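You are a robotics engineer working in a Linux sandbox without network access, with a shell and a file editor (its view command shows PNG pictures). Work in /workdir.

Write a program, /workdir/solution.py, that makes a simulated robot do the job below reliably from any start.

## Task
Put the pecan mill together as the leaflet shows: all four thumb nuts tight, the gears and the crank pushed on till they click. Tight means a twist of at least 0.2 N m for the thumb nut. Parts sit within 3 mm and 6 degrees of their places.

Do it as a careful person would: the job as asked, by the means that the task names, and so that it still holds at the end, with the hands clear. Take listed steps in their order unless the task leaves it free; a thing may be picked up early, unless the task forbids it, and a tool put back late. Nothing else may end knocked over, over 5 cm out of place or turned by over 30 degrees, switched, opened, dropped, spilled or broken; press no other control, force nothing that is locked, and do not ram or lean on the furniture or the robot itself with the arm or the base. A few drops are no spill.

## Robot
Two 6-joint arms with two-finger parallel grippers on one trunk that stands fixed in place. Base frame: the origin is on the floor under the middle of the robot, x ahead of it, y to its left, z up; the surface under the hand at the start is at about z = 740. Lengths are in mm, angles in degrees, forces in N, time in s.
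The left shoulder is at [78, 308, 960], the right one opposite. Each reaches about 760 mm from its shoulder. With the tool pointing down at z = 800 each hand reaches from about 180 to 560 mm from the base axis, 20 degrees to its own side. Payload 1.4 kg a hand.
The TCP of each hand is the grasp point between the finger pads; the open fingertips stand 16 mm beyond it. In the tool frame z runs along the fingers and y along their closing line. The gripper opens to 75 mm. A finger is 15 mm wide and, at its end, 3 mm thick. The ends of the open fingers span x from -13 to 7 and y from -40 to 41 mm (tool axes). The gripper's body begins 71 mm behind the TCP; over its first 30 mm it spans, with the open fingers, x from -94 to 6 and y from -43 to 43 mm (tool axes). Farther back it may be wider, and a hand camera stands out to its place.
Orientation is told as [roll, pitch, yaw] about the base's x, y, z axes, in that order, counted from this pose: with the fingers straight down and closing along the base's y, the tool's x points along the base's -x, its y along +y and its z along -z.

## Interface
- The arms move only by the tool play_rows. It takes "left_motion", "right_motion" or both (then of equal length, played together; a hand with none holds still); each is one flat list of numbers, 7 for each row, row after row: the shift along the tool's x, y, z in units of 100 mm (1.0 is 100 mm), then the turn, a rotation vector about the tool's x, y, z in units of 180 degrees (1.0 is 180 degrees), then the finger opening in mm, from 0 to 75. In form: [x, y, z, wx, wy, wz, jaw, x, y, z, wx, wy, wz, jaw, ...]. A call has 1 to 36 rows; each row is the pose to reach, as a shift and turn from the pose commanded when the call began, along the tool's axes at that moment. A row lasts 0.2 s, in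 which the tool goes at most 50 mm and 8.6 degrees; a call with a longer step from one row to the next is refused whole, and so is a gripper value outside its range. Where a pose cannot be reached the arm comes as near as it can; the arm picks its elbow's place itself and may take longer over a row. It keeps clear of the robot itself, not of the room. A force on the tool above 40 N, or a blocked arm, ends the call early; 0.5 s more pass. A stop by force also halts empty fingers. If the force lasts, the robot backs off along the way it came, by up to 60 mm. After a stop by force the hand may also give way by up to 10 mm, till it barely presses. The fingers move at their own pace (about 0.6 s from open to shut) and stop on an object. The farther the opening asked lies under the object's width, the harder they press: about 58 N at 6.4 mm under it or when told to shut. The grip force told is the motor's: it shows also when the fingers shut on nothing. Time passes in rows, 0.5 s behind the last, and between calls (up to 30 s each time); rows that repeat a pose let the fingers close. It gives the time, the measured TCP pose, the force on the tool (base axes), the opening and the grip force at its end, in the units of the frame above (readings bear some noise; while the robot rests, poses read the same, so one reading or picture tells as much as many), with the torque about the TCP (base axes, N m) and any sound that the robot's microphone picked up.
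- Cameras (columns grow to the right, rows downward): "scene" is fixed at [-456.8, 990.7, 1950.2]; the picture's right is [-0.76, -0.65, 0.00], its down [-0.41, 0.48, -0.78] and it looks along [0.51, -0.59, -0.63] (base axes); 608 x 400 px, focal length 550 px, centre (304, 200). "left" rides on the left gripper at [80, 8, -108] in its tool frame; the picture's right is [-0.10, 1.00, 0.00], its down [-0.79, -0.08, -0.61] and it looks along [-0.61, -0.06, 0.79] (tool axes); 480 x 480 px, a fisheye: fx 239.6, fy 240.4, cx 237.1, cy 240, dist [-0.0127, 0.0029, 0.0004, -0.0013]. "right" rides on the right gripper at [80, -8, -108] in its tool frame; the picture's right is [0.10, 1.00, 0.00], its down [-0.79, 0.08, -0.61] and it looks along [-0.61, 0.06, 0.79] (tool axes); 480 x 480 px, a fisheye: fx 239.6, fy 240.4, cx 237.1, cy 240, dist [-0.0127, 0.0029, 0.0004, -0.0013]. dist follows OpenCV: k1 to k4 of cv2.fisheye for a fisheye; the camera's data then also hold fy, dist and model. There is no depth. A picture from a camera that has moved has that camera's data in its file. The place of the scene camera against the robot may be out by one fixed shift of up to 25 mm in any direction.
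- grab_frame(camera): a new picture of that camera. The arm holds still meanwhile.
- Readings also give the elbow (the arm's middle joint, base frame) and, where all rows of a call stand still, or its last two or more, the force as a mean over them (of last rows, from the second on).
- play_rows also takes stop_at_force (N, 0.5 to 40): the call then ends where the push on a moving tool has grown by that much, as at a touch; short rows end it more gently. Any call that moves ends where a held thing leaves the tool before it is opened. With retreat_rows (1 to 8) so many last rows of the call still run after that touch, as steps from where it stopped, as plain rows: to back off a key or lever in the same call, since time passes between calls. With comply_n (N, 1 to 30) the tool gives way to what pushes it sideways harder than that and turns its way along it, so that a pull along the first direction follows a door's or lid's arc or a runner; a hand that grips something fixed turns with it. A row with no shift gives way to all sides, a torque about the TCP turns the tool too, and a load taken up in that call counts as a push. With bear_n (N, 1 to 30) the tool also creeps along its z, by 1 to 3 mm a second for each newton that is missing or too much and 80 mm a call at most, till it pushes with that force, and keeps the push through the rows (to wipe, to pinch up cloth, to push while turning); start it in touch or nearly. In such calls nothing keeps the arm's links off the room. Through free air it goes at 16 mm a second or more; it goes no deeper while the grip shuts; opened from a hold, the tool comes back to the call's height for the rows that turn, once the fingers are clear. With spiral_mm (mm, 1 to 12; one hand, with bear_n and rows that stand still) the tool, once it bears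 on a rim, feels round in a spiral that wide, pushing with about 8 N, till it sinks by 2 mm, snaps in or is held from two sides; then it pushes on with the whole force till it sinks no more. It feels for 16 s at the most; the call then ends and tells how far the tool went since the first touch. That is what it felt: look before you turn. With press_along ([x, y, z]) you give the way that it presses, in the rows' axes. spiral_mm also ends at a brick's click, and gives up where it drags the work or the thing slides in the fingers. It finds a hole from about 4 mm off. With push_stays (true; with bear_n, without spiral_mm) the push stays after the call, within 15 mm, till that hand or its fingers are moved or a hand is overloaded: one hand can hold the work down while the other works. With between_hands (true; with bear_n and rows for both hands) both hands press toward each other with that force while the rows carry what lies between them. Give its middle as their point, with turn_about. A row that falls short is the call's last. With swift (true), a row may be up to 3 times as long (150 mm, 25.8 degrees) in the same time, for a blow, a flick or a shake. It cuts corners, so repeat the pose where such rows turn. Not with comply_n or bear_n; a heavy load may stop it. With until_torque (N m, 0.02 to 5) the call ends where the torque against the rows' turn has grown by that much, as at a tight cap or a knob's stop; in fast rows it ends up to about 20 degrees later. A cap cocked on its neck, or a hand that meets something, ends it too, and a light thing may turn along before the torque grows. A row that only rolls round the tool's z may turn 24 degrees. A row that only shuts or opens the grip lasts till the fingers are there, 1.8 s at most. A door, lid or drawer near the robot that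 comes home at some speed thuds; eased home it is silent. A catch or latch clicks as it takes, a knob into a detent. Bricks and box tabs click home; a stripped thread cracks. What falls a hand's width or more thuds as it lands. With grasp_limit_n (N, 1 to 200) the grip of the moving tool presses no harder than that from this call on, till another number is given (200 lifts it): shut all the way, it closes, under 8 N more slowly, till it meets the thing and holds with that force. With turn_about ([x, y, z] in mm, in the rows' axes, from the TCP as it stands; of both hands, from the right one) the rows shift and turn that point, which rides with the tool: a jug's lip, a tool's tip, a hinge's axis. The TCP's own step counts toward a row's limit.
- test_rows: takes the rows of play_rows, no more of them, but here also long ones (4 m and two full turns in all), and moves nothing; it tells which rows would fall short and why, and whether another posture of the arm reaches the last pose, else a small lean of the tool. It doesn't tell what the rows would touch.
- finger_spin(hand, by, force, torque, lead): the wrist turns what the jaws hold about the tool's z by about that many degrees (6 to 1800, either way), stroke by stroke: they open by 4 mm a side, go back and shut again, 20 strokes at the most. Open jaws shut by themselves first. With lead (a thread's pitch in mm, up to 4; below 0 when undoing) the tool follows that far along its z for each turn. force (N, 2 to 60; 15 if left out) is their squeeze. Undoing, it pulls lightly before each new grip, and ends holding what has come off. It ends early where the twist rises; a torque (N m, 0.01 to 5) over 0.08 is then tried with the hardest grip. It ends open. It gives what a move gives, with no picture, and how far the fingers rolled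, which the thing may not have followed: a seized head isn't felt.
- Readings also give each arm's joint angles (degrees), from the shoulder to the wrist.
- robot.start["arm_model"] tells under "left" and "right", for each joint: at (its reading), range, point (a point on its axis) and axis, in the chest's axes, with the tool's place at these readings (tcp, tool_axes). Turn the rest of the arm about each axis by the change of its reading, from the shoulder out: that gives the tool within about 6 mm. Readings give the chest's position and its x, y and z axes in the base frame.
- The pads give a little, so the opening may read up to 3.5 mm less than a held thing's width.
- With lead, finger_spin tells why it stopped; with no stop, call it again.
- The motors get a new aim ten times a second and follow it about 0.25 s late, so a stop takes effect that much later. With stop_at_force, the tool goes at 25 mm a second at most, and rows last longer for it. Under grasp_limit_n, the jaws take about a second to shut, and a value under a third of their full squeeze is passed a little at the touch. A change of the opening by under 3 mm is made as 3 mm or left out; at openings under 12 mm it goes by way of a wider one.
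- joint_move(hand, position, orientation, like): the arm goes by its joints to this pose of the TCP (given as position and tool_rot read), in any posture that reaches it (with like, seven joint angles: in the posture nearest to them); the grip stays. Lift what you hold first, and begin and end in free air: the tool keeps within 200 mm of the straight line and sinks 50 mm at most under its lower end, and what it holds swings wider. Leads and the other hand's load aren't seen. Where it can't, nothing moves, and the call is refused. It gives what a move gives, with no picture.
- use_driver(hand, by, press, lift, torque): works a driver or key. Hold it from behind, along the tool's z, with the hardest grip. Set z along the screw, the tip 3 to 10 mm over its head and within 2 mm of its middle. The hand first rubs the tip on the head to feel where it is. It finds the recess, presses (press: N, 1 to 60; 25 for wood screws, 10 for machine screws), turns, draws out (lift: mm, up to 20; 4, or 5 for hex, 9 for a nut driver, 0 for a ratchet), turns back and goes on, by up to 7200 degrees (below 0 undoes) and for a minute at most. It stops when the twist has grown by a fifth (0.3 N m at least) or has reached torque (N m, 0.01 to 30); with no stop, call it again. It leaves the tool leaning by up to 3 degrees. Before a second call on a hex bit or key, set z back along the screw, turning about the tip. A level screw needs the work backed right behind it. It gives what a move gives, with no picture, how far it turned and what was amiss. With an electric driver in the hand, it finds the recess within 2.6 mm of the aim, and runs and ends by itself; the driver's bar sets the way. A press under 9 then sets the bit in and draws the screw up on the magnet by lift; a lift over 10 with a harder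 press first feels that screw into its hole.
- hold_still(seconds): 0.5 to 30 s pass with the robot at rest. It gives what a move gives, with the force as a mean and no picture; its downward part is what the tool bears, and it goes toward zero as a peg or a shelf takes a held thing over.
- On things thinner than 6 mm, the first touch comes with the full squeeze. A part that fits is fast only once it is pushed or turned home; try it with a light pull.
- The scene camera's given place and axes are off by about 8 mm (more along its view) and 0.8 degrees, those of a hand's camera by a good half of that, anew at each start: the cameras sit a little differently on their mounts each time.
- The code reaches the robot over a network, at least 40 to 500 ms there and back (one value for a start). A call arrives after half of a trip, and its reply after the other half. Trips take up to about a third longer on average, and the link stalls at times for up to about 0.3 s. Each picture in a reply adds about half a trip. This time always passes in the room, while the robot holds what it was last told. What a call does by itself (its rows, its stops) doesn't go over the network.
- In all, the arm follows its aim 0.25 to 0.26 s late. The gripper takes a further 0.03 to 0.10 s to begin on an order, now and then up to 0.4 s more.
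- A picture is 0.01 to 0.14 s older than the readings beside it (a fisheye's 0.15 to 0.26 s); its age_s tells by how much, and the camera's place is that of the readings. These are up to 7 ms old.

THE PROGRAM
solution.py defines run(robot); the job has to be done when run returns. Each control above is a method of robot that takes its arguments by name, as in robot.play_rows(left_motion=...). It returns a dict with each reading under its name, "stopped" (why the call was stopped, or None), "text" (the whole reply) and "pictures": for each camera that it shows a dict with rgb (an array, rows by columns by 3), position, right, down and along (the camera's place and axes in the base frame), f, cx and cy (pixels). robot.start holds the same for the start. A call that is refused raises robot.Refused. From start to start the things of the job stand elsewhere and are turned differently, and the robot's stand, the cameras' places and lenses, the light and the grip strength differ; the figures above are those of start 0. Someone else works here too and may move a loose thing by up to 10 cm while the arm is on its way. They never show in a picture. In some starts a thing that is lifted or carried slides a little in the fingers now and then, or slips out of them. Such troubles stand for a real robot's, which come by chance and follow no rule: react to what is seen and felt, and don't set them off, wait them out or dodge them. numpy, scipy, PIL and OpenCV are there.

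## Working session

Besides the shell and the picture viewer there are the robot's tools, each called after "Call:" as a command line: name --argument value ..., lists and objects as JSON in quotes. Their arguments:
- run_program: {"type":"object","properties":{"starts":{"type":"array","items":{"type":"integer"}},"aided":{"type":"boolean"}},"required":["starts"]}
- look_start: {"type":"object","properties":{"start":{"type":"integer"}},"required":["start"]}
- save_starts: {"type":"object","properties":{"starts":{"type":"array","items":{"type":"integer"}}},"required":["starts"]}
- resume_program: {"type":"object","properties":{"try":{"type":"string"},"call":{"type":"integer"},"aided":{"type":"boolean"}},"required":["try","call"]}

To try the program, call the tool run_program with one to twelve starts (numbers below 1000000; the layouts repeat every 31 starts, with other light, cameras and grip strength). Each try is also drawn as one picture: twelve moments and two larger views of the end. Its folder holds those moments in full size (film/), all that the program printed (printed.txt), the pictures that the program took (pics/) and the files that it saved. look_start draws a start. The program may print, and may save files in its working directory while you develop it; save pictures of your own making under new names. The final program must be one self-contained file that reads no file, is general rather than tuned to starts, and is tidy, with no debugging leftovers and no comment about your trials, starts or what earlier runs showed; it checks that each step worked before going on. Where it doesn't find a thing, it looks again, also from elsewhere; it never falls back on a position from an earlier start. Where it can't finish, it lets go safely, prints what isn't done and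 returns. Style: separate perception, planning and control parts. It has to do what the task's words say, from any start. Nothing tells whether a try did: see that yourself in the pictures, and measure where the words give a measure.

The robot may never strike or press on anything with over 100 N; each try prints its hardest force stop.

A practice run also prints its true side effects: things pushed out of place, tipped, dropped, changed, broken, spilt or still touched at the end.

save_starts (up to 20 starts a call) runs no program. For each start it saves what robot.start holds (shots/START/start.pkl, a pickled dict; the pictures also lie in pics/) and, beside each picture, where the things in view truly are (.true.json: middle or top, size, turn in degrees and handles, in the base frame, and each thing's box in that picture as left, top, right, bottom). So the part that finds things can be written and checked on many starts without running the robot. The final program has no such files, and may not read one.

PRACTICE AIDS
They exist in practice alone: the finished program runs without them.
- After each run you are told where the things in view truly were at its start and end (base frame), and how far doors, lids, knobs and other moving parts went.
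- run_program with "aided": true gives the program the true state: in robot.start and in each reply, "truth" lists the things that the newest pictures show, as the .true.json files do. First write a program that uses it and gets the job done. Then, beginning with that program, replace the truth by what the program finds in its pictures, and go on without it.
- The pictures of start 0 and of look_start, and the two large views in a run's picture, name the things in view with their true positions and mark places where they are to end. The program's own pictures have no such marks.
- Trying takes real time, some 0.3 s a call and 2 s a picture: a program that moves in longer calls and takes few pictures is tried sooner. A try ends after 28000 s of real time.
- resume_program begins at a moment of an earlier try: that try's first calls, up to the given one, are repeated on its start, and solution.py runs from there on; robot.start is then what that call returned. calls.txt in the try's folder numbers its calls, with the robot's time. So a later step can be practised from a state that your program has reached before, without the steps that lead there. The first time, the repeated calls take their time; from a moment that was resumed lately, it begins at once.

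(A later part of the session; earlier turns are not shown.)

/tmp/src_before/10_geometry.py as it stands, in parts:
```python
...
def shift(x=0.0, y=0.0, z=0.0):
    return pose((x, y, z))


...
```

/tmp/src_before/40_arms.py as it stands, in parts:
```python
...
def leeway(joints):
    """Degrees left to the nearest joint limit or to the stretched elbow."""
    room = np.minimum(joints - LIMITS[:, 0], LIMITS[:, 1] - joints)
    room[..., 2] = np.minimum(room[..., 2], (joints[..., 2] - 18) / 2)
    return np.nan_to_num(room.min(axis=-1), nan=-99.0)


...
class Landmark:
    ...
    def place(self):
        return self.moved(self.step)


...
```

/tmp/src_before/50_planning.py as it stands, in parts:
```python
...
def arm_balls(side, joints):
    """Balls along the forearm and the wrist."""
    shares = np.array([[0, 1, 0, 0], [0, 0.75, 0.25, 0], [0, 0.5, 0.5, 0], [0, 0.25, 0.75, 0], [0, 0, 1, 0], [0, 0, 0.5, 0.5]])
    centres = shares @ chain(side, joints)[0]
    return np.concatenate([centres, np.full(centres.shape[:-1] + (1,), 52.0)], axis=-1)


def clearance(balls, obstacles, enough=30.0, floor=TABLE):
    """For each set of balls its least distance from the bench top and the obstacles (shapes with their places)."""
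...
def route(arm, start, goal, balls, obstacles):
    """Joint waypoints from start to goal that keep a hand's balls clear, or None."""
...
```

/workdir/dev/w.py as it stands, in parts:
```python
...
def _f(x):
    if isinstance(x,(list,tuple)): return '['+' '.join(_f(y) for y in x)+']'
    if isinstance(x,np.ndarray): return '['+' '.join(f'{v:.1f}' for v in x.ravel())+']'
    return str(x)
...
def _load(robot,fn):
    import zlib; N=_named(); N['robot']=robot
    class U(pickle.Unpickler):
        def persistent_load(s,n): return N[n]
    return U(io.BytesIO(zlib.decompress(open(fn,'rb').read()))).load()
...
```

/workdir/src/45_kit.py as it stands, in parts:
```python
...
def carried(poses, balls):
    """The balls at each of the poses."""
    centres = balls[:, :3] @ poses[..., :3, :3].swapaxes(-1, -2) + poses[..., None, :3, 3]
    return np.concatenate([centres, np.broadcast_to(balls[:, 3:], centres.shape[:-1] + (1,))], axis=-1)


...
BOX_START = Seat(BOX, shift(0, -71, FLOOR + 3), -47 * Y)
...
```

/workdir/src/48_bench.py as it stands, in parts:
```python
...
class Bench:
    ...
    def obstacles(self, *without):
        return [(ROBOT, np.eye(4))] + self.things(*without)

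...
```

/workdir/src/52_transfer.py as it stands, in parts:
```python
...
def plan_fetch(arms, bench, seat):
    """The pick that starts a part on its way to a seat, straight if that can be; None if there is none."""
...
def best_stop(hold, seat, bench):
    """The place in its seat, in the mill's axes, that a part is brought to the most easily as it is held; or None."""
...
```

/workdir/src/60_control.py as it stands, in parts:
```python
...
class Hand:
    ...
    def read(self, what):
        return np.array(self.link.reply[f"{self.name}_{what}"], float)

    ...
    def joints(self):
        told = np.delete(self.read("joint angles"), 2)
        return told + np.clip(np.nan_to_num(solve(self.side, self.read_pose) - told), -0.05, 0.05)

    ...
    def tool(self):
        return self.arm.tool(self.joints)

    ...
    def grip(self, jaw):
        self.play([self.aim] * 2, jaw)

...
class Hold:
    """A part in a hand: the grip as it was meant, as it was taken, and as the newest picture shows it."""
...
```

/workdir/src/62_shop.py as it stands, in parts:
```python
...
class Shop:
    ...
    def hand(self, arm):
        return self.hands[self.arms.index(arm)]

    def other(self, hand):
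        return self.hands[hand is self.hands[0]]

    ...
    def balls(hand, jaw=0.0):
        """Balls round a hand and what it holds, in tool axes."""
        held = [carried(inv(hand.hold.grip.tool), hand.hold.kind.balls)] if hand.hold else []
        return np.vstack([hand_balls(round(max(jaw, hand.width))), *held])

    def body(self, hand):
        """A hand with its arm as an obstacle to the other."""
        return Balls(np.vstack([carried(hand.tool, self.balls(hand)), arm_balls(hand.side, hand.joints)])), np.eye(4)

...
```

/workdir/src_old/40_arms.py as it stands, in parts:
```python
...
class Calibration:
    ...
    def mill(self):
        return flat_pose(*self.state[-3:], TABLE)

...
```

```bash
cd /workdir; for s in 98; do echo == $s; cut -c1-220 runs/033_start$s/log.txt | head -120; done; echo == 97; cut -c1-200 runs/033_start97/log.txt | head -110
```

```text
== 98
    0 STEP 0 finding the parts calls 0 cpu 1
  118 stock [517.6 135.8] 160 lacking [] [[1.1 -0.2 -1.3 -2.0 -1.9 -3.3 0.2 0.9 1.8 0.5 -0.9 -0.4 -0.3 -0.0] [-0.5 -0.5 -1.3 2.0 3.9 0.2 0.3 1.0 2.7 0.3 -0.7 0.0 -0.2 -0.0]]
  118 STEP 1 standing the frame within reach calls 47 cpu 16
  118 shove [400.0 125.0] -165 11 []
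  118 drag 1 6 11 11 to [400.0 125.0] -165
  150   mill left 0.66 [1.4 3.1 -1.1 0.7 -0.0 -0.4]
  158   drag [0.2 -2.5 2.3] [0.0 -0.4 0.1] [0.6 2.1 -1.2] 6.0 [[[513.0 154.0 824.0] 161.0 0]]
  160   drag [0.5 0.3 2.2] [0.1 -0.3 0.3] [-0.5 1.3 -3.2] 6.0 [[[513.0 151.0 824.0] 165.0 0]]
  162   drag [0.3 3.2 1.8] [0.1 0.2 0.4] [-0.6 0.2 -2.9] 6.0 [[[513.0 148.0 824.0] 169.0 0]]
  164   drag [-0.3 3.5 1.9] [0.1 0.7 0.5] [-0.9 -1.1 -2.0] 6.5 [[[513.0 146.0 824.0] 171.0 0]]
  166   drag [-0.6 2.8 1.1] [-0.0 1.1 0.5] [-0.6 -0.7 -2.8] 7.4 [[[513.0 145.0 824.0] 173.0 0]]
  168   drag [-1.1 1.8 1.7] [-0.2 1.3 0.6] [-1.6 -1.3 -3.6] 7.9 [[[514.0 144.0 824.0] 174.0 0]]
  170   drag [-1.6 3.5 1.5] [-0.4 1.8 0.6] [0.2 -1.9 -2.8] 7.9 [[[514.0 143.0 824.0] 178.0 0]]
  172   drag [-2.3 4.7 0.8] [-0.7 2.4 0.7] [0.2 -3.3 -4.3] 7.9 [[[515.0 142.0 824.0] -178.0 0]]
  174   drag [-3.2 5.1 0.6] [-1.2 3.0 0.7] [1.0 -4.4 -3.9] 7.9 [[[516.0 142.0 824.0] -174.0 0]]
  176   drag [-3.5 5.2 0.3] [-1.6 3.7 0.6] [2.0 -5.4 -3.9] 7.7 [[[517.0 142.0 824.0] -170.0 0]]
  179   drag [-2.3 0.7 -0.6] [-1.9 3.6 0.6] [12.4 -3.0 -3.9] 6.0 [[[507.0 153.0 824.0] -163.0 0]]
  181   drag [-3.7 -4.7 -2.9] [-2.4 2.7 0.4] [11.8 -1.7 -3.3] 6.0 [[[496.0 159.0 824.0] -160.0 0]]
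  183   drag [-3.7 -7.0 -2.8] [-2.8 1.5 0.2] [11.4 -0.2 -2.2] 6.0 [[[484.0 160.0 824.0] -160.0 0]]
  185   drag [-2.8 -8.3 -2.9] [-3.1 0.2 0.0] [13.1 1.5 -1.3] 6.0 [[[472.0 160.0 824.0] -160.0 0]]
  187   drag [-0.8 -7.7 -2.2] [-3.0 -1.0 -0.1] [11.5 2.5 -1.4] 6.0 [[[458.0 158.0 824.0] -160.0 0]]
  189   drag [0.1 -6.5 -1.4] [-2.9 -1.9 -0.2] [12.5 3.2 -1.3] 6.0 [[[445.0 155.0 824.0] -161.0 0]]
  191   drag [-0.0 -4.7 -0.8] [-2.7 -2.5 -0.2] [11.4 4.9 -1.7] 6.0 [[[434.0 152.0 824.0] -162.0 0]]
  193   drag [0.7 -2.3 -0.0] [-2.5 -2.7 -0.2] [11.7 3.7 -1.8] 6.0 [[[421.0 148.0 824.0] -163.0 0]]
  195   drag [0.1 -1.2 0.4] [-2.3 -2.8 -0.2] [12.2 3.3 -1.1] 6.0 [[[410.0 144.0 824.0] -163.0 0]]
  197   drag [0.3 0.2 0.6] [-2.2 -2.6 -0.1] [12.2 3.4 -2.5] 6.0 [[[399.0 142.0 824.0] -163.0 0]]
  199   drag [0.3 0.2 0.6] [-2.0 -2.4 -0.1] [12.9 2.9 -3.5] 6.0 [[[399.0 142.0 824.0] -163.0 0]]
  205   mill left 0.69 [-7.4 2.2 0.2 0.9 -0.2 0.4]
  205 shove [406.0 124.0] -165 2 []
  205 STEP 2 putting the catch box in calls 98 cpu 27
  205 take catch box [310.0 255.0 740.0] 1 cost 0.7 jaw 17.2 z [0.1 -0.3 -0.9]
  212   see catch box 1.12 [-0.9 -1.9 -1.7 0.2 -0.1 0.1]
  214   see catch box 0.91 [0.3 -2.1 0.6 -0.5 0.0 -0.1]
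  218   shut [0.3 -0.7 -0.1 0.0 0.2 -0.2] w 3.4
  220   held 0.49  [4.3 -0.4 -0.6 -0.1 -0.1 -0.4] w 3.4
  220 lay catch box [352.0 276.0 740.0]
  226   held 0.62  [4.3 -0.8 -0.9 -2.0 -0.6 -0.7] w 3.4
  231   down [0.7 0.8 0.2 0.2 -0.2 -0.0]
  237 take catch box [352.0 276.0 740.0] 1 cost 1.7 jaw 17.2 z [0.1 -0.1 -1.0]
  243   see catch box 1.18 [2.0 0.8 -2.0 -0.2 -0.8 1.0]
  245   see catch box 1.24 [-1.5 0.8 -0.3 1.1 0.2 -0.9]
  249   shut [0.5 -0.2 -1.0 -0.0 0.2 -0.0] w 3.4
  251   held 0.6  [0.9 -0.6 0.3 -1.1 0.4 -0.2] w 3.4
  251 insert catch box left z [0.2 0.1 -1.0]
  258   held 0.67  [0.5 -0.8 2.0 -0.7 -0.3 -0.5] w 3.4
  258   mill left 0.61 [-1.5 -1.0 -1.2 -0.5 -0.3 -0.2]
  265   held 0.69  [0.5 -0.8 2.1 -0.7 -0.3 -0.5] w 3.4
  265   mill left 0.65 [-1.7 -0.1 -0.7 -0.2 -0.3 -0.1]
  270   in 38.2 37.3 [-0.1 -37.3 -0.5]
  271   in 29.3 28.5 [-0.3 -28.5 0.1]
  273   in 20.5 22.3 [0.3 -22.3 -0.6]
  274   in 14.3 14.1 [0.0 -14.1 -0.1]
  276   in 6.1 5.2 [-0.3 -5.2 0.4]
  278   in -2.8 -3.0 [-0.1 3.0 0.1]
  279   in -3 -4.1 [-1.0 4.1 0.4]
  286   mill left 0.65 [-0.7 -0.0 -0.3 0.2 0.1 -0.3]
  286   confirm catch box 1.28 [-0.0 3.4 5.0 -0.7 -0.9 0.1] [TRUE [[-1.3 -66.3 30.0] -1 0 [748.0 792.0]]]
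  286 STEP 3 sliding the catch box home calls 141 cpu 29
  286 knob left [-0.0 -0.8 -0.6] [0.9 0.2 -0.3]
  295   see catch box 1.48 [-2.4 1.1 0.6 -0.2 -0.1 0.7]
  297   see catch box 1.5 [0.4 0.1 0.8 0.2 -0.9 -0.3]
  300   shut [1.2 -0.5 0.8 0.1 0.2 -0.4] w 16.6
  300   mill left 0.64 [-0.6 -1.3 0.7 0.9 -0.3 -0.5]
  301   in 37.0 38.4 [1.4 -38.4 1.4]
  303   in 30.4 30.8 [1.0 -30.8 1.2]
  304   in 22.8 23.0 [-0.5 -23.0 1.2]
  306   in 15.0 16.7 [-0.7 -16.7 1.6]
  308   in 8.7 11.9 [-0.1 -11.9 1.8]
  309   in 3.9 6.7 [0.1 -6.7 1.5]
  310   in -1.3 -0.9 [-0.1 0.9 1.6]
  311   in -3 -1.0 [-0.1 1.0 1.8]
  317   mill left 0.65 [-1.6 -3.9 -0.4 0.2 -0.0 0.6]
  317   confirm catch box 1.27 [1.2 0.2 3.2 0.8 -2.3 -0.6] [TRUE [[1.7 -22.3 30.0] -1 0 [748.0 792.0]]]
  317 STEP 4 putting the white bearing in calls 161 cpu 30
  317 END cpu 30 MB 243
  323 END cpu 30 MB 243
== 97
    0 STEP 0 finding the parts calls 0 cpu 1
  123 stock [535.5 2.0] 176 lacking [] [[-1.6 -0.1 -1.5 0.7 -0.3 -0.8 0.2 1.5 1.9 1.0 -1.3 -0.0 -0.0 -0.1] [1.3 -0.4 -1.0 -2.5 -1.5 -5.0 0.3 0.7 1.3 -0.5 -1.2 0.1 -0.3 0.0]]
  123 STEP 1 standing the frame within reach calls 48 cpu 16
  123 shove [460.0 -25.0] -105 13 [white bearing]
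  123 take white bearing [362.0 7.0 739.0] -1 cost 1.2 jaw 24 z [0.2 0.2 -0.9]
  146   see white bearing 1.42 [1.6 1.4 1.5 0.4 -0.2 0.1]
  148   see white bearing 1.32 [1.7 1.8 -1.0 0.1 -0.5 0.1]
  152   shut [0.2 1.2 -0.3 -0.2 0.2 -0.0] w 9.2
  154   held 0.78  [-0.5 0.0 1.9 0.3 -0.9 -0.3] w 9.2
  154 lay white bearing [304.0 -96.0 740.0]
  156   held 0.82  [-0.4 0.0 1.7 0.0 -0.8 -0.1] w 9.2
  160   down [0.7 -0.3 0.6 0.1 -0.2 0.2]
  166 drag 1 6 13 13 to [460.0 -25.0] -105
  176   mill left 0.62 [2.2 3.6 -1.9 0.1 -0.1 -0.6]
  183   drag [0.5 1.1 2.9] [0.1 0.2 0.2] [7.7 1.9 -0.3] 5.9 [[[531.0 -6.0 824.0] 175.0 0]]
  185   drag [1.1 2.0 2.0] [0.2 0.4 0.3] [6.8 0.3 -2.4] 5.9 [[[527.0 -7.0 824.0] 179.0 0]]
  187   drag [0.8 2.4 1.6] [0.3 0.8 0.4] [6.5 2.1 -1.9] 5.9 [[[524.0 -9.0 824.0] -177.0 0]]
  189   drag [-0.1 2.2 1.5] [0.3 1.1 0.4] [5.1 1.1 -2.7] 5.9 [[[521.0 -10.0 824.0] -174.0 0]]
  191   drag [-1.3 1.4 1.3] [0.1 1.2 0.5] [7.2 0.0 -1.9] 5.9 [[[519.0 -10.0 824.0] -171.0 0]]
  193   drag [-1.7 1.8 1.1] [-0.2 1.4 0.5] [5.6 0.3 -2.1] 5.9 [[[516.0 -12.0 824.0] -167.0 0]]
  195   drag [-2.2 1.2 0.1] [-0.5 1.6 0.5] [6.7 -0.7 -2.7] 5.9 [[[513.0 -12.0 824.0] -163.0 0]]
  197   drag [-2.1 -0.2 0.4] [-0.8 1.5 0.5] [7.3 0.3 -2.8] 5.9 [[[510.0 -12.0 824.0] -160.0 0]]
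  198   drag [-2.2 -1.4 0.4] [-1.1 1.2 0.5] [6.1 1.3 -2.7] 5.9 [[[507.0 -11.0 824.0] -157.0 0]]
  200   drag [-1.7 -1.8 0.2] [-1.3 0.8 0.5] [4.9 2.4 -1.8] 5.9 [[[503.0 -12.0 824.0] -153.0 0]]
  202   drag [-0.9 -1.8 -0.2] [-1.3 0.5 0.5] [5.5 1.7 -1.6] 5.9 [[[499.0 -12.0 824.0] -149.0 0]]
  204   drag [-1.0 -2.9 0.5] [-1.4 0.1 0.5] [7.5 0.9 -0.4] 5.9 [[[496.0 -13.0 824.0] -147.0 0]]
  206   drag [-0.6 -3.4 0.3] [-1.4 -0.4 0.5] [6.8 1.7 -1.3] 5.9 [[[493.0 -13.0 824.0] -143.0 0]]
  208   drag [0.3 -2.9 -0.5] [-1.3 -0.9 0.4] [6.0 2.4 -3.3] 5.9 [[[487.0 -14.0 824.0] -139.0 0]]
  210   drag [1.7 -2.8 -0.6] [-1.0 -1.2 0.4] [5.3 3.7 -3.2] 5.9 [[[483.0 -15.0 824.0] -135.0 0]]
  212   drag [2.0 -3.0 -0.2] [-0.7 -1.6 0.3] [4.6 2.8 -4.4] 5.9 [[[479.0 -16.0 824.0] -133.0 0]]
  214   drag [2.8 -3.0 -0.1] [-0.2 -2.0 0.3] [3.3 6.0 -4.2] 5.9 [[[475.0 -18.0 824.0] -129.0 0]]
  216   drag [3.3 -2.5 0.2] [0.3 -2.3 0.3] [2.3 6.5 -4.5] 5.9 [[[472.0 -19.0 824.0] -126.0 0]]
  217   drag [3.4 -2.4 0.5] [0.8 -2.5 0.3] [1.9 6.6 -5.4] 5.9 [[[469.0 -21.0 824.0] -124.0 0]]
  219   drag [2.5 -1.5 0.7] [1.1 -2.6 0.3] [2.7 7.2 -4.8] 5.9 [[[466.0 -23.0 824.0] -121.0 0]]
  221   drag [1.4 -1.6 1.1] [1.3 -2.7 0.4] [2.2 6.4 -3.7] 5.9 [[[464.0 -24.0 824.0] -118.0 0]]
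  223   drag [0.7 0.3 0.0] [1.3 -2.6 0.4] [2.2 7.3 -5.0] 5.9 [[[461.0 -27.0 824.0] -113.0 0]]
  225   drag [0.1 0.2 0.5] [1.3 -2.4 0.4] [4.6 4.9 -5.1] 5.9 [[[459.0 -29.0 824.0] -111.0 0]]
  227   drag [-1.6 1.1 0.3] [1.0 -2.1 0.4] [4.3 4.4 -6.0] 5.9 [[[457.0 -31.0 824.0] -107.0 0]]
  229   drag [-1.3 0.8 0.3] [0.7 -1.9 0.4] [3.6 4.2 -5.1] 5.9 [[[457.0 -31.0 824.0] -107.0 0]]
  234   mill left 0.63 [-5.1 1.4 0.2 -0.0 0.1 -0.5]
  234 shove [465.0 -23.0] -106 2 []
  234 STEP 2 putting the catch box in calls 122 cpu 25
  234 take catch box [347.0 178.0 740.0] 1 cost 1.7 jaw 17.2 z [-0.0 -0.0 -1.0]
  242   see catch box 1.13 [3.1 2.0 -0.3 0.5 0.3 0.4]
  244   see catch box 1.19 [0.3 -2.4 2.5 -1.4 -0.1 -1.7]
  247   shut [0.6 -0.9 1.8 0.2 0.3 -0.0] w 3.4
  249   held 0.56  [1.1 0.1 -0.9 -1.3 -7.2 -1.4] w 3.1
  249 insert catch box left z [-0.0 -0.1 -1.0]
  254   held 0.61  [1.6 -0.1 -1.9 -1.4 -7.0 -1.1] w 3.1
  254   mill left 0.72 [5.0 3.4 3.1 0.8 -0.1 -0.6]
  264   held 0.62  [1.9 -0.1 -2.3 -1.3 -6.9 -1.4] w 3.1
  264   mill left 0.72 [-3.3 2.2 4.2 1.0 -0.1 0.4]
  274   in 51.3 58.9 [-2.7 -58.9 -2.9]
  282   seek 0 58.5
  283   in 50.5 59.1 [-3.1 -59.1 -3.8]
  291   seek 1 58.1
  292   in 50.1 58.9 [-2.8 -58.9 -3.1]
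  300   seek 2 57.9
  301   in 49.9 59.0 [-2.5 -59.0 -3.3]
  301   held 0.58  [2.1 -0.3 -2.6 -1.7 -6.9 -1.8] w 3.4
  301   mill left 0.71 [-4.5 4.3 5.1 1.3 -0.0 0.6]
  301   seen short [-1.3 -61.4 -4.2]
  303   held 0.57  [2.0 -0.2 -2.5 -1.6 -7.0 -1.9] w 3.4
  303   mill left 0.72 [0.0 -0.2 6.0 1.4 -0.0 -0.0]
  312   held 0.58  [2.2 -0.1 -2.7 -1.7 -6.9 -2.0] w 3.4
  312   mill left 0.72 [-1.4 1.4 6.1 1.6 -0.0 0.0]
  322   in 44.3 42.4 [-3.6 -42.4 -0.3]
  324   in 34.4 42.3 [-3.8 -42.3 0.3]
  331   seek 0 6.7
  336   in -1.3 8.3 [-9.2 -8.3 11.4]
  343   seek 0 -15.6
  345   in -3 -14.8 [-7.6 14.8 8.4]
  352   mill left 0.3 [-11.1 31.4 4.1 1.0 -0.1 6.7]
  352 TROUBLE the mill is not where it was @put_in>confirm>look_at_mill
  610 search 0 18 [] doubtful []
  691 search 0 18 [] doubtful []
  772 search 0 18 [] doubtful []
  853 search 0 18 [] doubtful []
  934 search 0 18 [] doubtful []
 1016 search 0 18 [] doubtful []
 1097 search 0 18 [] doubtful []
 1178 search 0 18 [] doubtful []
 1259 search 0 18 [] doubtful []
 1341 search 0 18 [] doubtful []
 1341 TROUBLE no good grip on the catch box is to be had @put_in>fetch
 1424 search 0 18 [] doubtful []
 1504 search 0 18 [] doubtful []
 1586 search 0 18 [] doubtful []
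 1667 search 0 18 [] doubtful []
 1748 search 0 18 [] doubtful []
 1829 search 0 18 [] doubtful []
 1910 search 0 18 [] doubtful []
 1992 search 0 18 [] doubtful []
 2073 search 0 18 [] doubtful []
 2154 search 0 18 [] doubtful []
 2154 TROUBLE no good grip on the catch box is to be had @put_in>fetch
 2237 search 0 18 [] doubtful []
 2318 search 0 18 [] doubtful []
 2399 search 0 18 [] doubtful []
 2480 search 0 18 [] doubtful []
 2561 search 0 18 [] doubtful []
 2642 search 0 18 [] doubtful []
 2723 search 0 18 [] doubtful []
 2804 search 0 18 [] doubtful []
 2885 search 0 18 [] doubtful []
 2966 search 0 18 [] doubtful []
 2966 TROUBLE no good grip on the catch box is to be had @put_in>fetch
 3049 search 0 18 [] doubtful []
 3130 search 0 18 [] doubtful []
 3211 search 0 18 [] doubtful []
```

```bash
cd /workdir; ls runs/033_start97 | head -80 | tr '\n' ' '; echo; grep -n "" runs/033_start97/calls.txt | sed -n 135,200p | cut -c1-200; cat mont.py; grep -i "reach" runs/033_start95/calls.txt | head -3
```

```text
calls.txt film film.png log.txt n0146_000.jpg n0148_001.jpg n0176_002.jpg n0234_003.jpg n0242_004.jpg n0244_005.jpg n0254_006.jpg n0264_007.jpg n0301_008.jpg n0303_009.jpg n0312_010.jpg n0352_011.jpg pics printed.txt solution.py state01.z state02.z 
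135:135 261.2 s play_rows
136:136 263.6 s play_rows
137:137 263.6 s grab_frame
138:138 265.9 s play_rows
139:139 268.3 s play_rows
140:140 270.7 s play_rows
141:141 273.0 s play_rows
142:142 274.2 s play_rows
143:143 281.6 s play_rows
144:144 283.2 s play_rows
145:145 290.6 s play_rows
146:146 292.2 s play_rows
147:147 299.7 s play_rows
148:148 301.3 s play_rows
149:149 301.4 s grab_frame
150:150 302.6 s play_rows
151:151 302.7 s grab_frame
152:152 304.6 s play_rows
153:153 306.9 s play_rows
154:154 309.3 s play_rows
155:155 311.7 s play_rows
156:156 311.8 s grab_frame
157:157 314.0 s play_rows
158:158 316.4 s play_rows
159:159 318.8 s play_rows
160:160 321.2 s play_rows
161:161 322.3 s play_rows
162:162 323.9 s play_rows
163:163 331.3 s play_rows
164:164 335.7 s play_rows
165:165 343.1 s play_rows
166:166 344.9 s play_rows
167:167 346.2 s play_rows
168:168 348.0 s play_rows
169:169 349.2 s play_rows
170:170 351.8 s play_rows
171:171 351.8 s grab_frame
172:172 354.1 s play_rows
173:173 360.0 s play_rows
174:174 364.4 s play_rows
175:175 364.4 s grab_frame
176:176 370.5 s play_rows
177:177 370.6 s grab_frame
178:178 377.4 s play_rows
179:179 377.5 s grab_frame
180:180 383.3 s play_rows
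181:181 387.9 s play_rows
182:182 387.9 s grab_frame
183:183 392.2 s play_rows
184:184 392.2 s grab_frame
185:185 399.3 s play_rows
186:186 399.4 s grab_frame
187:187 402.3 s play_rows
188:188 402.4 s grab_frame
189:189 407.5 s play_rows
190:190 411.9 s play_rows
191:191 411.9 s grab_frame
192:192 416.4 s play_rows
193:193 416.5 s grab_frame
194:194 421.2 s play_rows
195:195 421.2 s grab_frame
196:196 424.3 s play_rows
197:197 424.3 s grab_frame
198:198 433.4 s play_rows
199:199 438.1 s play_rows
200:200 438.1 s grab_frame
import sys,cv2,numpy as np
def mont(files,cols,out,scale=1):
    ims=[cv2.imread(f) if isinstance(f,str) else f for f in files]
    ims=[cv2.resize(i,None,fx=scale,fy=scale,interpolation=cv2.INTER_CUBIC) for i in ims]
    h=max(i.shape[0] for i in ims); w=max(i.shape[1] for i in ims)
    rows=(len(ims)+cols-1)//cols
    M=np.zeros((rows*h,cols*w,3),np.uint8)
    for k,i in enumerate(ims):
        M[(k//cols)*h:(k//cols)*h+i.shape[0],(k%cols)*w:(k%cols)*w+i.shape[1]]=i
    cv2.imwrite(out,M)
if __name__=='__main__':
    mont(sys.argv[4:],int(sys.argv[2]),sys.argv[1],float(sys.argv[3]))
```

```bash
cd /workdir; python3 mont.py v/a.jpg 3 0.6 runs/033_start97/n02[4-9]*.jpg runs/033_start97/n0301* runs/033_start97/n0312* runs/033_start97/n0352*; ls runs/033_start97/pics | wc -l; du -sh runs; df -h /workdir | tail -1
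```

```text
1980
1.7G	runs
/dev/vda        252G  3.5G   78G   5% /
```

View /workdir/v/a.jpg

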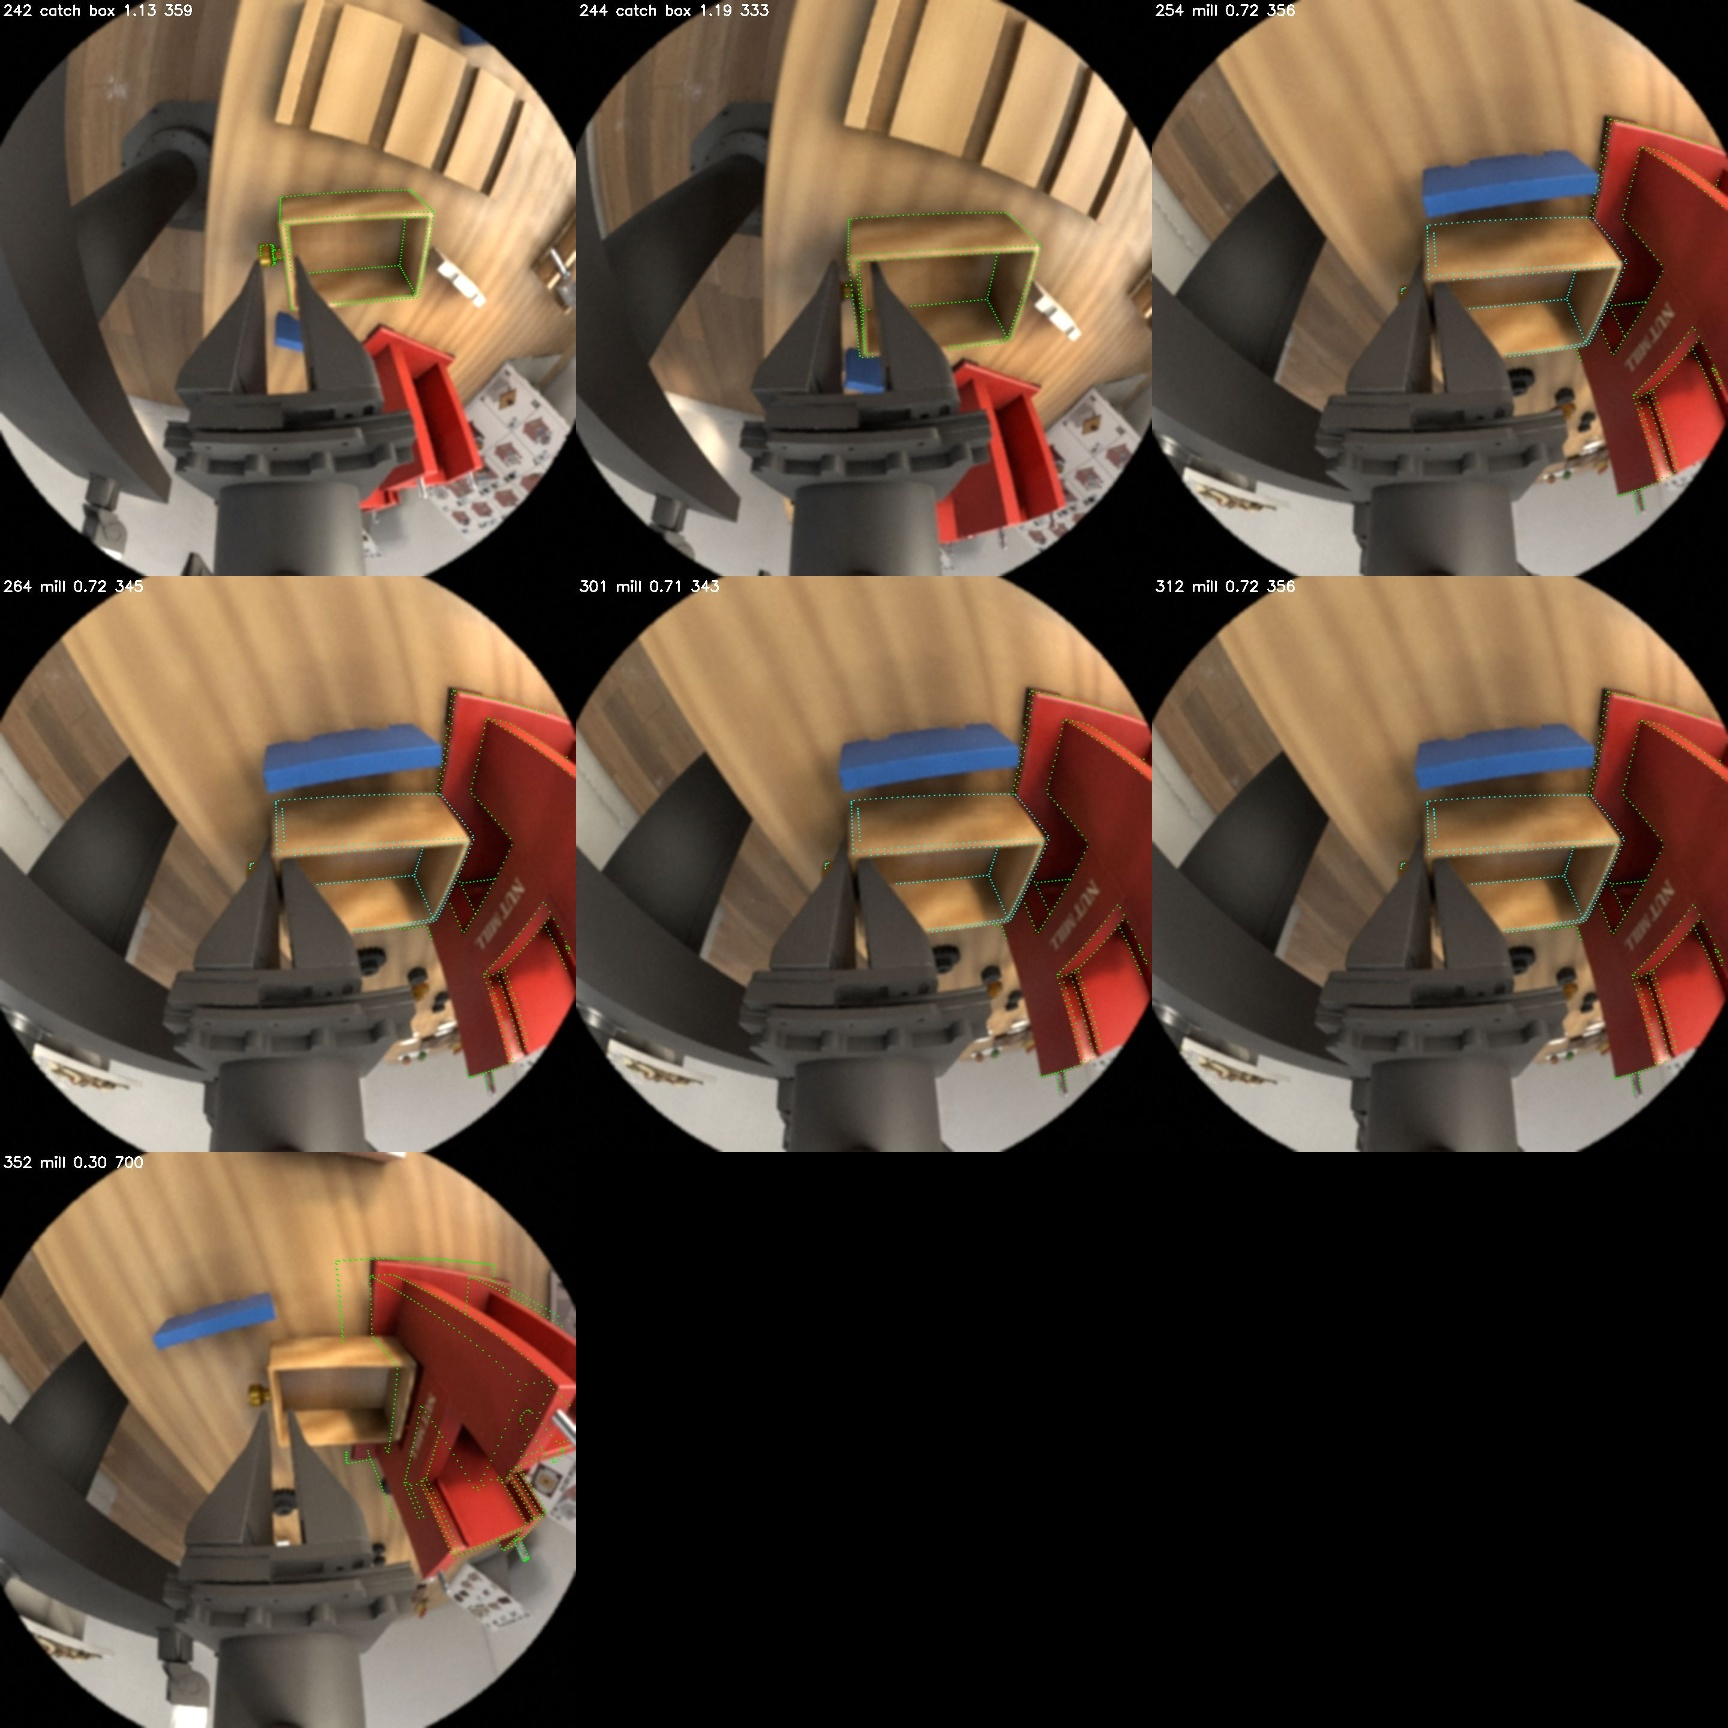

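```bash
cd /workdir; cat dev/lib.py | head -40; cat > dev/st.py <<'E'
# load a dev state offline:  shop=state('033_start96',2)
import sys,glob,types,os
os.chdir('/workdir')
M=types.ModuleType('solution'); sys.modules['solution']=M
src='\n'.join(open(f).read() for f in sorted(glob.glob('/workdir/src/*.py')))+open('/workdir/dev/w.py').read()
exec(compile(src,'sol','exec'),globals())
def log(*a,**k): print(*[_f(x) for x in a])
def note(*a): pass
def state(run,k): return _load(None,glob.glob(f'/workdir/runs/{run}*/state{k:02d}.z')[0])[0]
E
cat > /tmp/a.py <<'E'
exec(open('/workdir/dev/st.py').read())
shop=state('033_start96',2); b=shop.bench
pick=plan_fetch(shop.arms,b,BOX_START); h=shop.hand(pick.arm); b.loose.remove(pick.part); h.hold=Hold(h.arm,pick.part,pick.grip,np.zeros(6))
stop=best_stop(h.hold,BOX_START,b)
for up in (0,14):
  goal=h.arm.joints(b.mill@shift(0,-59,up)@stop@pick.grip.tool); start=h.arm.joints(shift(z=40)@pick.place@pick.grip.tool)
  print(start,goal,leeway(goal))
  obs=b.obstacles()+[shop.body(shop.other(h))]
  print(route(h.arm,start,goal,shop.balls(h),obs))
  for d in range(0,30,3):
    j=goal-d*np.eye(6)[1]; print(d,[round(clearance(np.vstack([carried(h.arm.tool(j),shop.balls(h)),arm_balls(h.side,j)])[None],[o])[0]) for o in obs])
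E
python3 /tmp/a.py
```

```text
import glob,pickle,json,sys,time
sys.path[:0]=['/workdir/dev','/workdir']
for _f in sorted(glob.glob('/workdir/src/*.py')):
    exec(compile(open(_f).read(),_f,'exec'),globals())
from mont import mont
def draw(view,items,s=3,crop=None,raw=None,gain=1,label=None,pad=20):
    """items: (shape,place[,screens])"""
    im=np.clip((view.rgb if raw is None else raw.astype(np.float32))[:,:,::-1]*gain,0,255).astype(np.uint8)
    im=cv2.resize(im,None,fx=s,fy=s,interpolation=cv2.INTER_CUBIC); allp=[]
    cols=[(0,255,0),(255,255,0),(255,0,255),(0,255,255),(255,128,0)]
    for k,it in enumerate(items):
        p,t=visible_edges(view,it[0],it[1],it[2] if len(it)>2 else ())
        px=(view.project(apply(it[1],p))+.5)*s-.5; allp.append(px)
        for u,v in px: cv2.circle(im,(int(round(u*8)),int(round(v*8))),6,cols[k%5],-1,cv2.LINE_AA,3)
    if crop=='auto':
        a=np.vstack(allp)
        if len(a): lo=np.maximum(a.min(0)-pad*s,0).astype(int); hi=(a.max(0)+pad*s).astype(int); im=im[lo[1]:hi[1],lo[0]:hi[0]]
    elif crop: im=im[int(crop[1]*s):int(crop[3]*s),int(crop[0]*s):int(crop[2]*s)]
    im=np.ascontiguousarray(im)
    if label: cv2.putText(im,label,(4,16),0,.5,(255,255,255),3); cv2.putText(im,label,(4,16),0,.5,(0,0,0),1)
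    return im
def fitto(im,w,h):
    k=min(w/im.shape[1],h/im.shape[0]); return cv2.resize(im,None,fx=k,fy=k,interpolation=cv2.INTER_AREA if k<1 else cv2.INTER_CUBIC)
def load(run,name='log.pkl'): return pickle.load(open(glob.glob(f'/workdir/runs/{run}*')[0]+'/'+name,'rb'))
np.set_printoptions(precision=2,suppress=True,linewidth=160)
def dims(build,P,views,places,free,doubt=None,rounds=(4,3,2,2),screens=None,sig=2.0,guesses=None,verbose=True):
    """Joint fit of model dimensions and per-view places."""
    P=dict(P); P0=dict(P); places=list(places); guesses=guesses or list(places); doubt=spread(20,20,20,5,5,5) if doubt is None else doubt
    n=len(free); m=len(views)
    for reach in rounds:
        S=Shape(build(P)); pert=[]
        for k in free:
            Q=dict(P); Q[k]+=0.01; pcs=build(Q); pert.append((np.vstack([p.edges for p in pcs]),np.vstack([p.limbs for p in pcs])))
        data=[]
        for i,v in enumerate(views):
            eye=inv(places[i])[:3,3]; pts,tg=S.outline(eye); dp=[]
            for E_,L_ in pert:
                T=object.__new__(Shape); T.limbs=L_ if L_.shape==S.limbs.shape else S.limbs; E_=E_ if E_.shape==S.edges.shape else S.edges
                T.points=E_[S.index,0]+(E_[S.index,1]-E_[S.index,0])*S.share[:,None]; T.tangents=S.tangents
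                q=T.outline(eye)[0]; dp.append((q-pts)/0.01 if q.shape==pts.shape else 0*pts)
[  2.4  39.4  88.4  48.7  81.7 -77.6] [ 39.2  19.  131.1  22.6  83.5 -51. ] 43.916409262744196
None
0 [7, 1, 7, 7, 7, 7, 7, 7, 7, 7, 7, 7, 7, 7, 7, 7, 7, 7, 7, 7, 7]
3 [20, 9, 20, 20, 20, 20, 20, 20, 20, 20, 20, 20, 20, 20, 20, 20, 20, 20, 20, 20, 20]
6 [30, 2, 30, 30, 30, 30, 30, 30, 30, 30, 30, 30, 30, 30, 30, 30, 30, 30, 30, 30, 30]
9 [30, -5, 30, 30, 30, 30, 30, 30, 30, 30, 30, 30, 30, 30, 30, 30, 30, 30, 30, 30, 30]
12 [30, -10, 30, 30, 30, 30, 30, 30, 30, 30, 30, 30, 30, 30, 30, 30, 30, 30, 30, 30, 30]
15 [30, -10, 30, 30, 30, 30, 30, 30, 30, 30, 30, 30, 30, 30, 30, 30, 30, 30, 30, 30, 30]
18 [30, -9, 30, 30, 30, 30, 30, 30, 30, 30, 30, 30, 30, 30, 30, 30, 30, 30, 30, 30, 30]
21 [30, -3, 30, 30, 30, 30, 30, 30, 30, 30, 30, 30, 30, 30, 30, 30, 30, 30, 30, 30, 30]
24 [30, 4, 30, 30, 30, 30, 30, 30, 30, 30, 30, 30, 30, 30, 30, 30, 30, 30, 30, 30, 30]
27 [30, 14, 30, 30, 30, 30, 30, 30, 30, 30, 30, 30, 30, 30, 30, 30, 30, 30, 30, 30, 30]
[  2.4  39.4  88.4  48.7  81.7 -77.6] [ 39.2  16.6 130.   26.   83.5 -51. ] 44.955613355507154
None
0 [21, 15, 21, 21, 21, 21, 21, 21, 21, 21, 21, 21, 21, 21, 21, 21, 21, 21, 21, 21, 21]
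3 [30, 10, 30, 30, 30, 30, 30, 30, 30, 30, 30, 30, 30, 30, 30, 30, 30, 30, 30, 30, 30]
6 [30, 3, 30, 30, 30, 30, 30, 30, 30, 30, 30, 30, 30, 30, 30, 30, 30, 30, 30, 30, 30]
9 [30, -3, 30, 30, 30, 30, 30, 30, 30, 30, 30, 30, 30, 30, 30, 30, 30, 30, 30, 30, 30]
12 [30, -8, 30, 30, 30, 30, 30, 30, 30, 30, 30, 30, 30, 30, 30, 30, 30, 30, 30, 30, 30]
15 [30, -10, 30, 30, 30, 30, 30, 30, 30, 30, 30, 30, 30, 30, 30, 30, 30, 30, 30, 30, 30]
18 [30, -7, 30, 30, 30, 30, 30, 30, 30, 30, 30, 30, 30, 30, 30, 30, 30, 30, 30, 30, 30]
21 [30, 8, 30, 30, 30, 30, 30, 30, 30, 30, 30, 30, 30, 30, 30, 30, 30, 30, 30, 30, 30]
24 [30, 11, 30, 30, 30, 30, 30, 30, 30, 30, 30, 30, 30, 30, 30, 30, 30, 30, 30, 30, 30]
27 [30, 24, 30, 30, 30, 30, 30, 30, 30, 30, 30, 30, 30, 30, 30, 30, 30, 30, 30, 30, 30]
```

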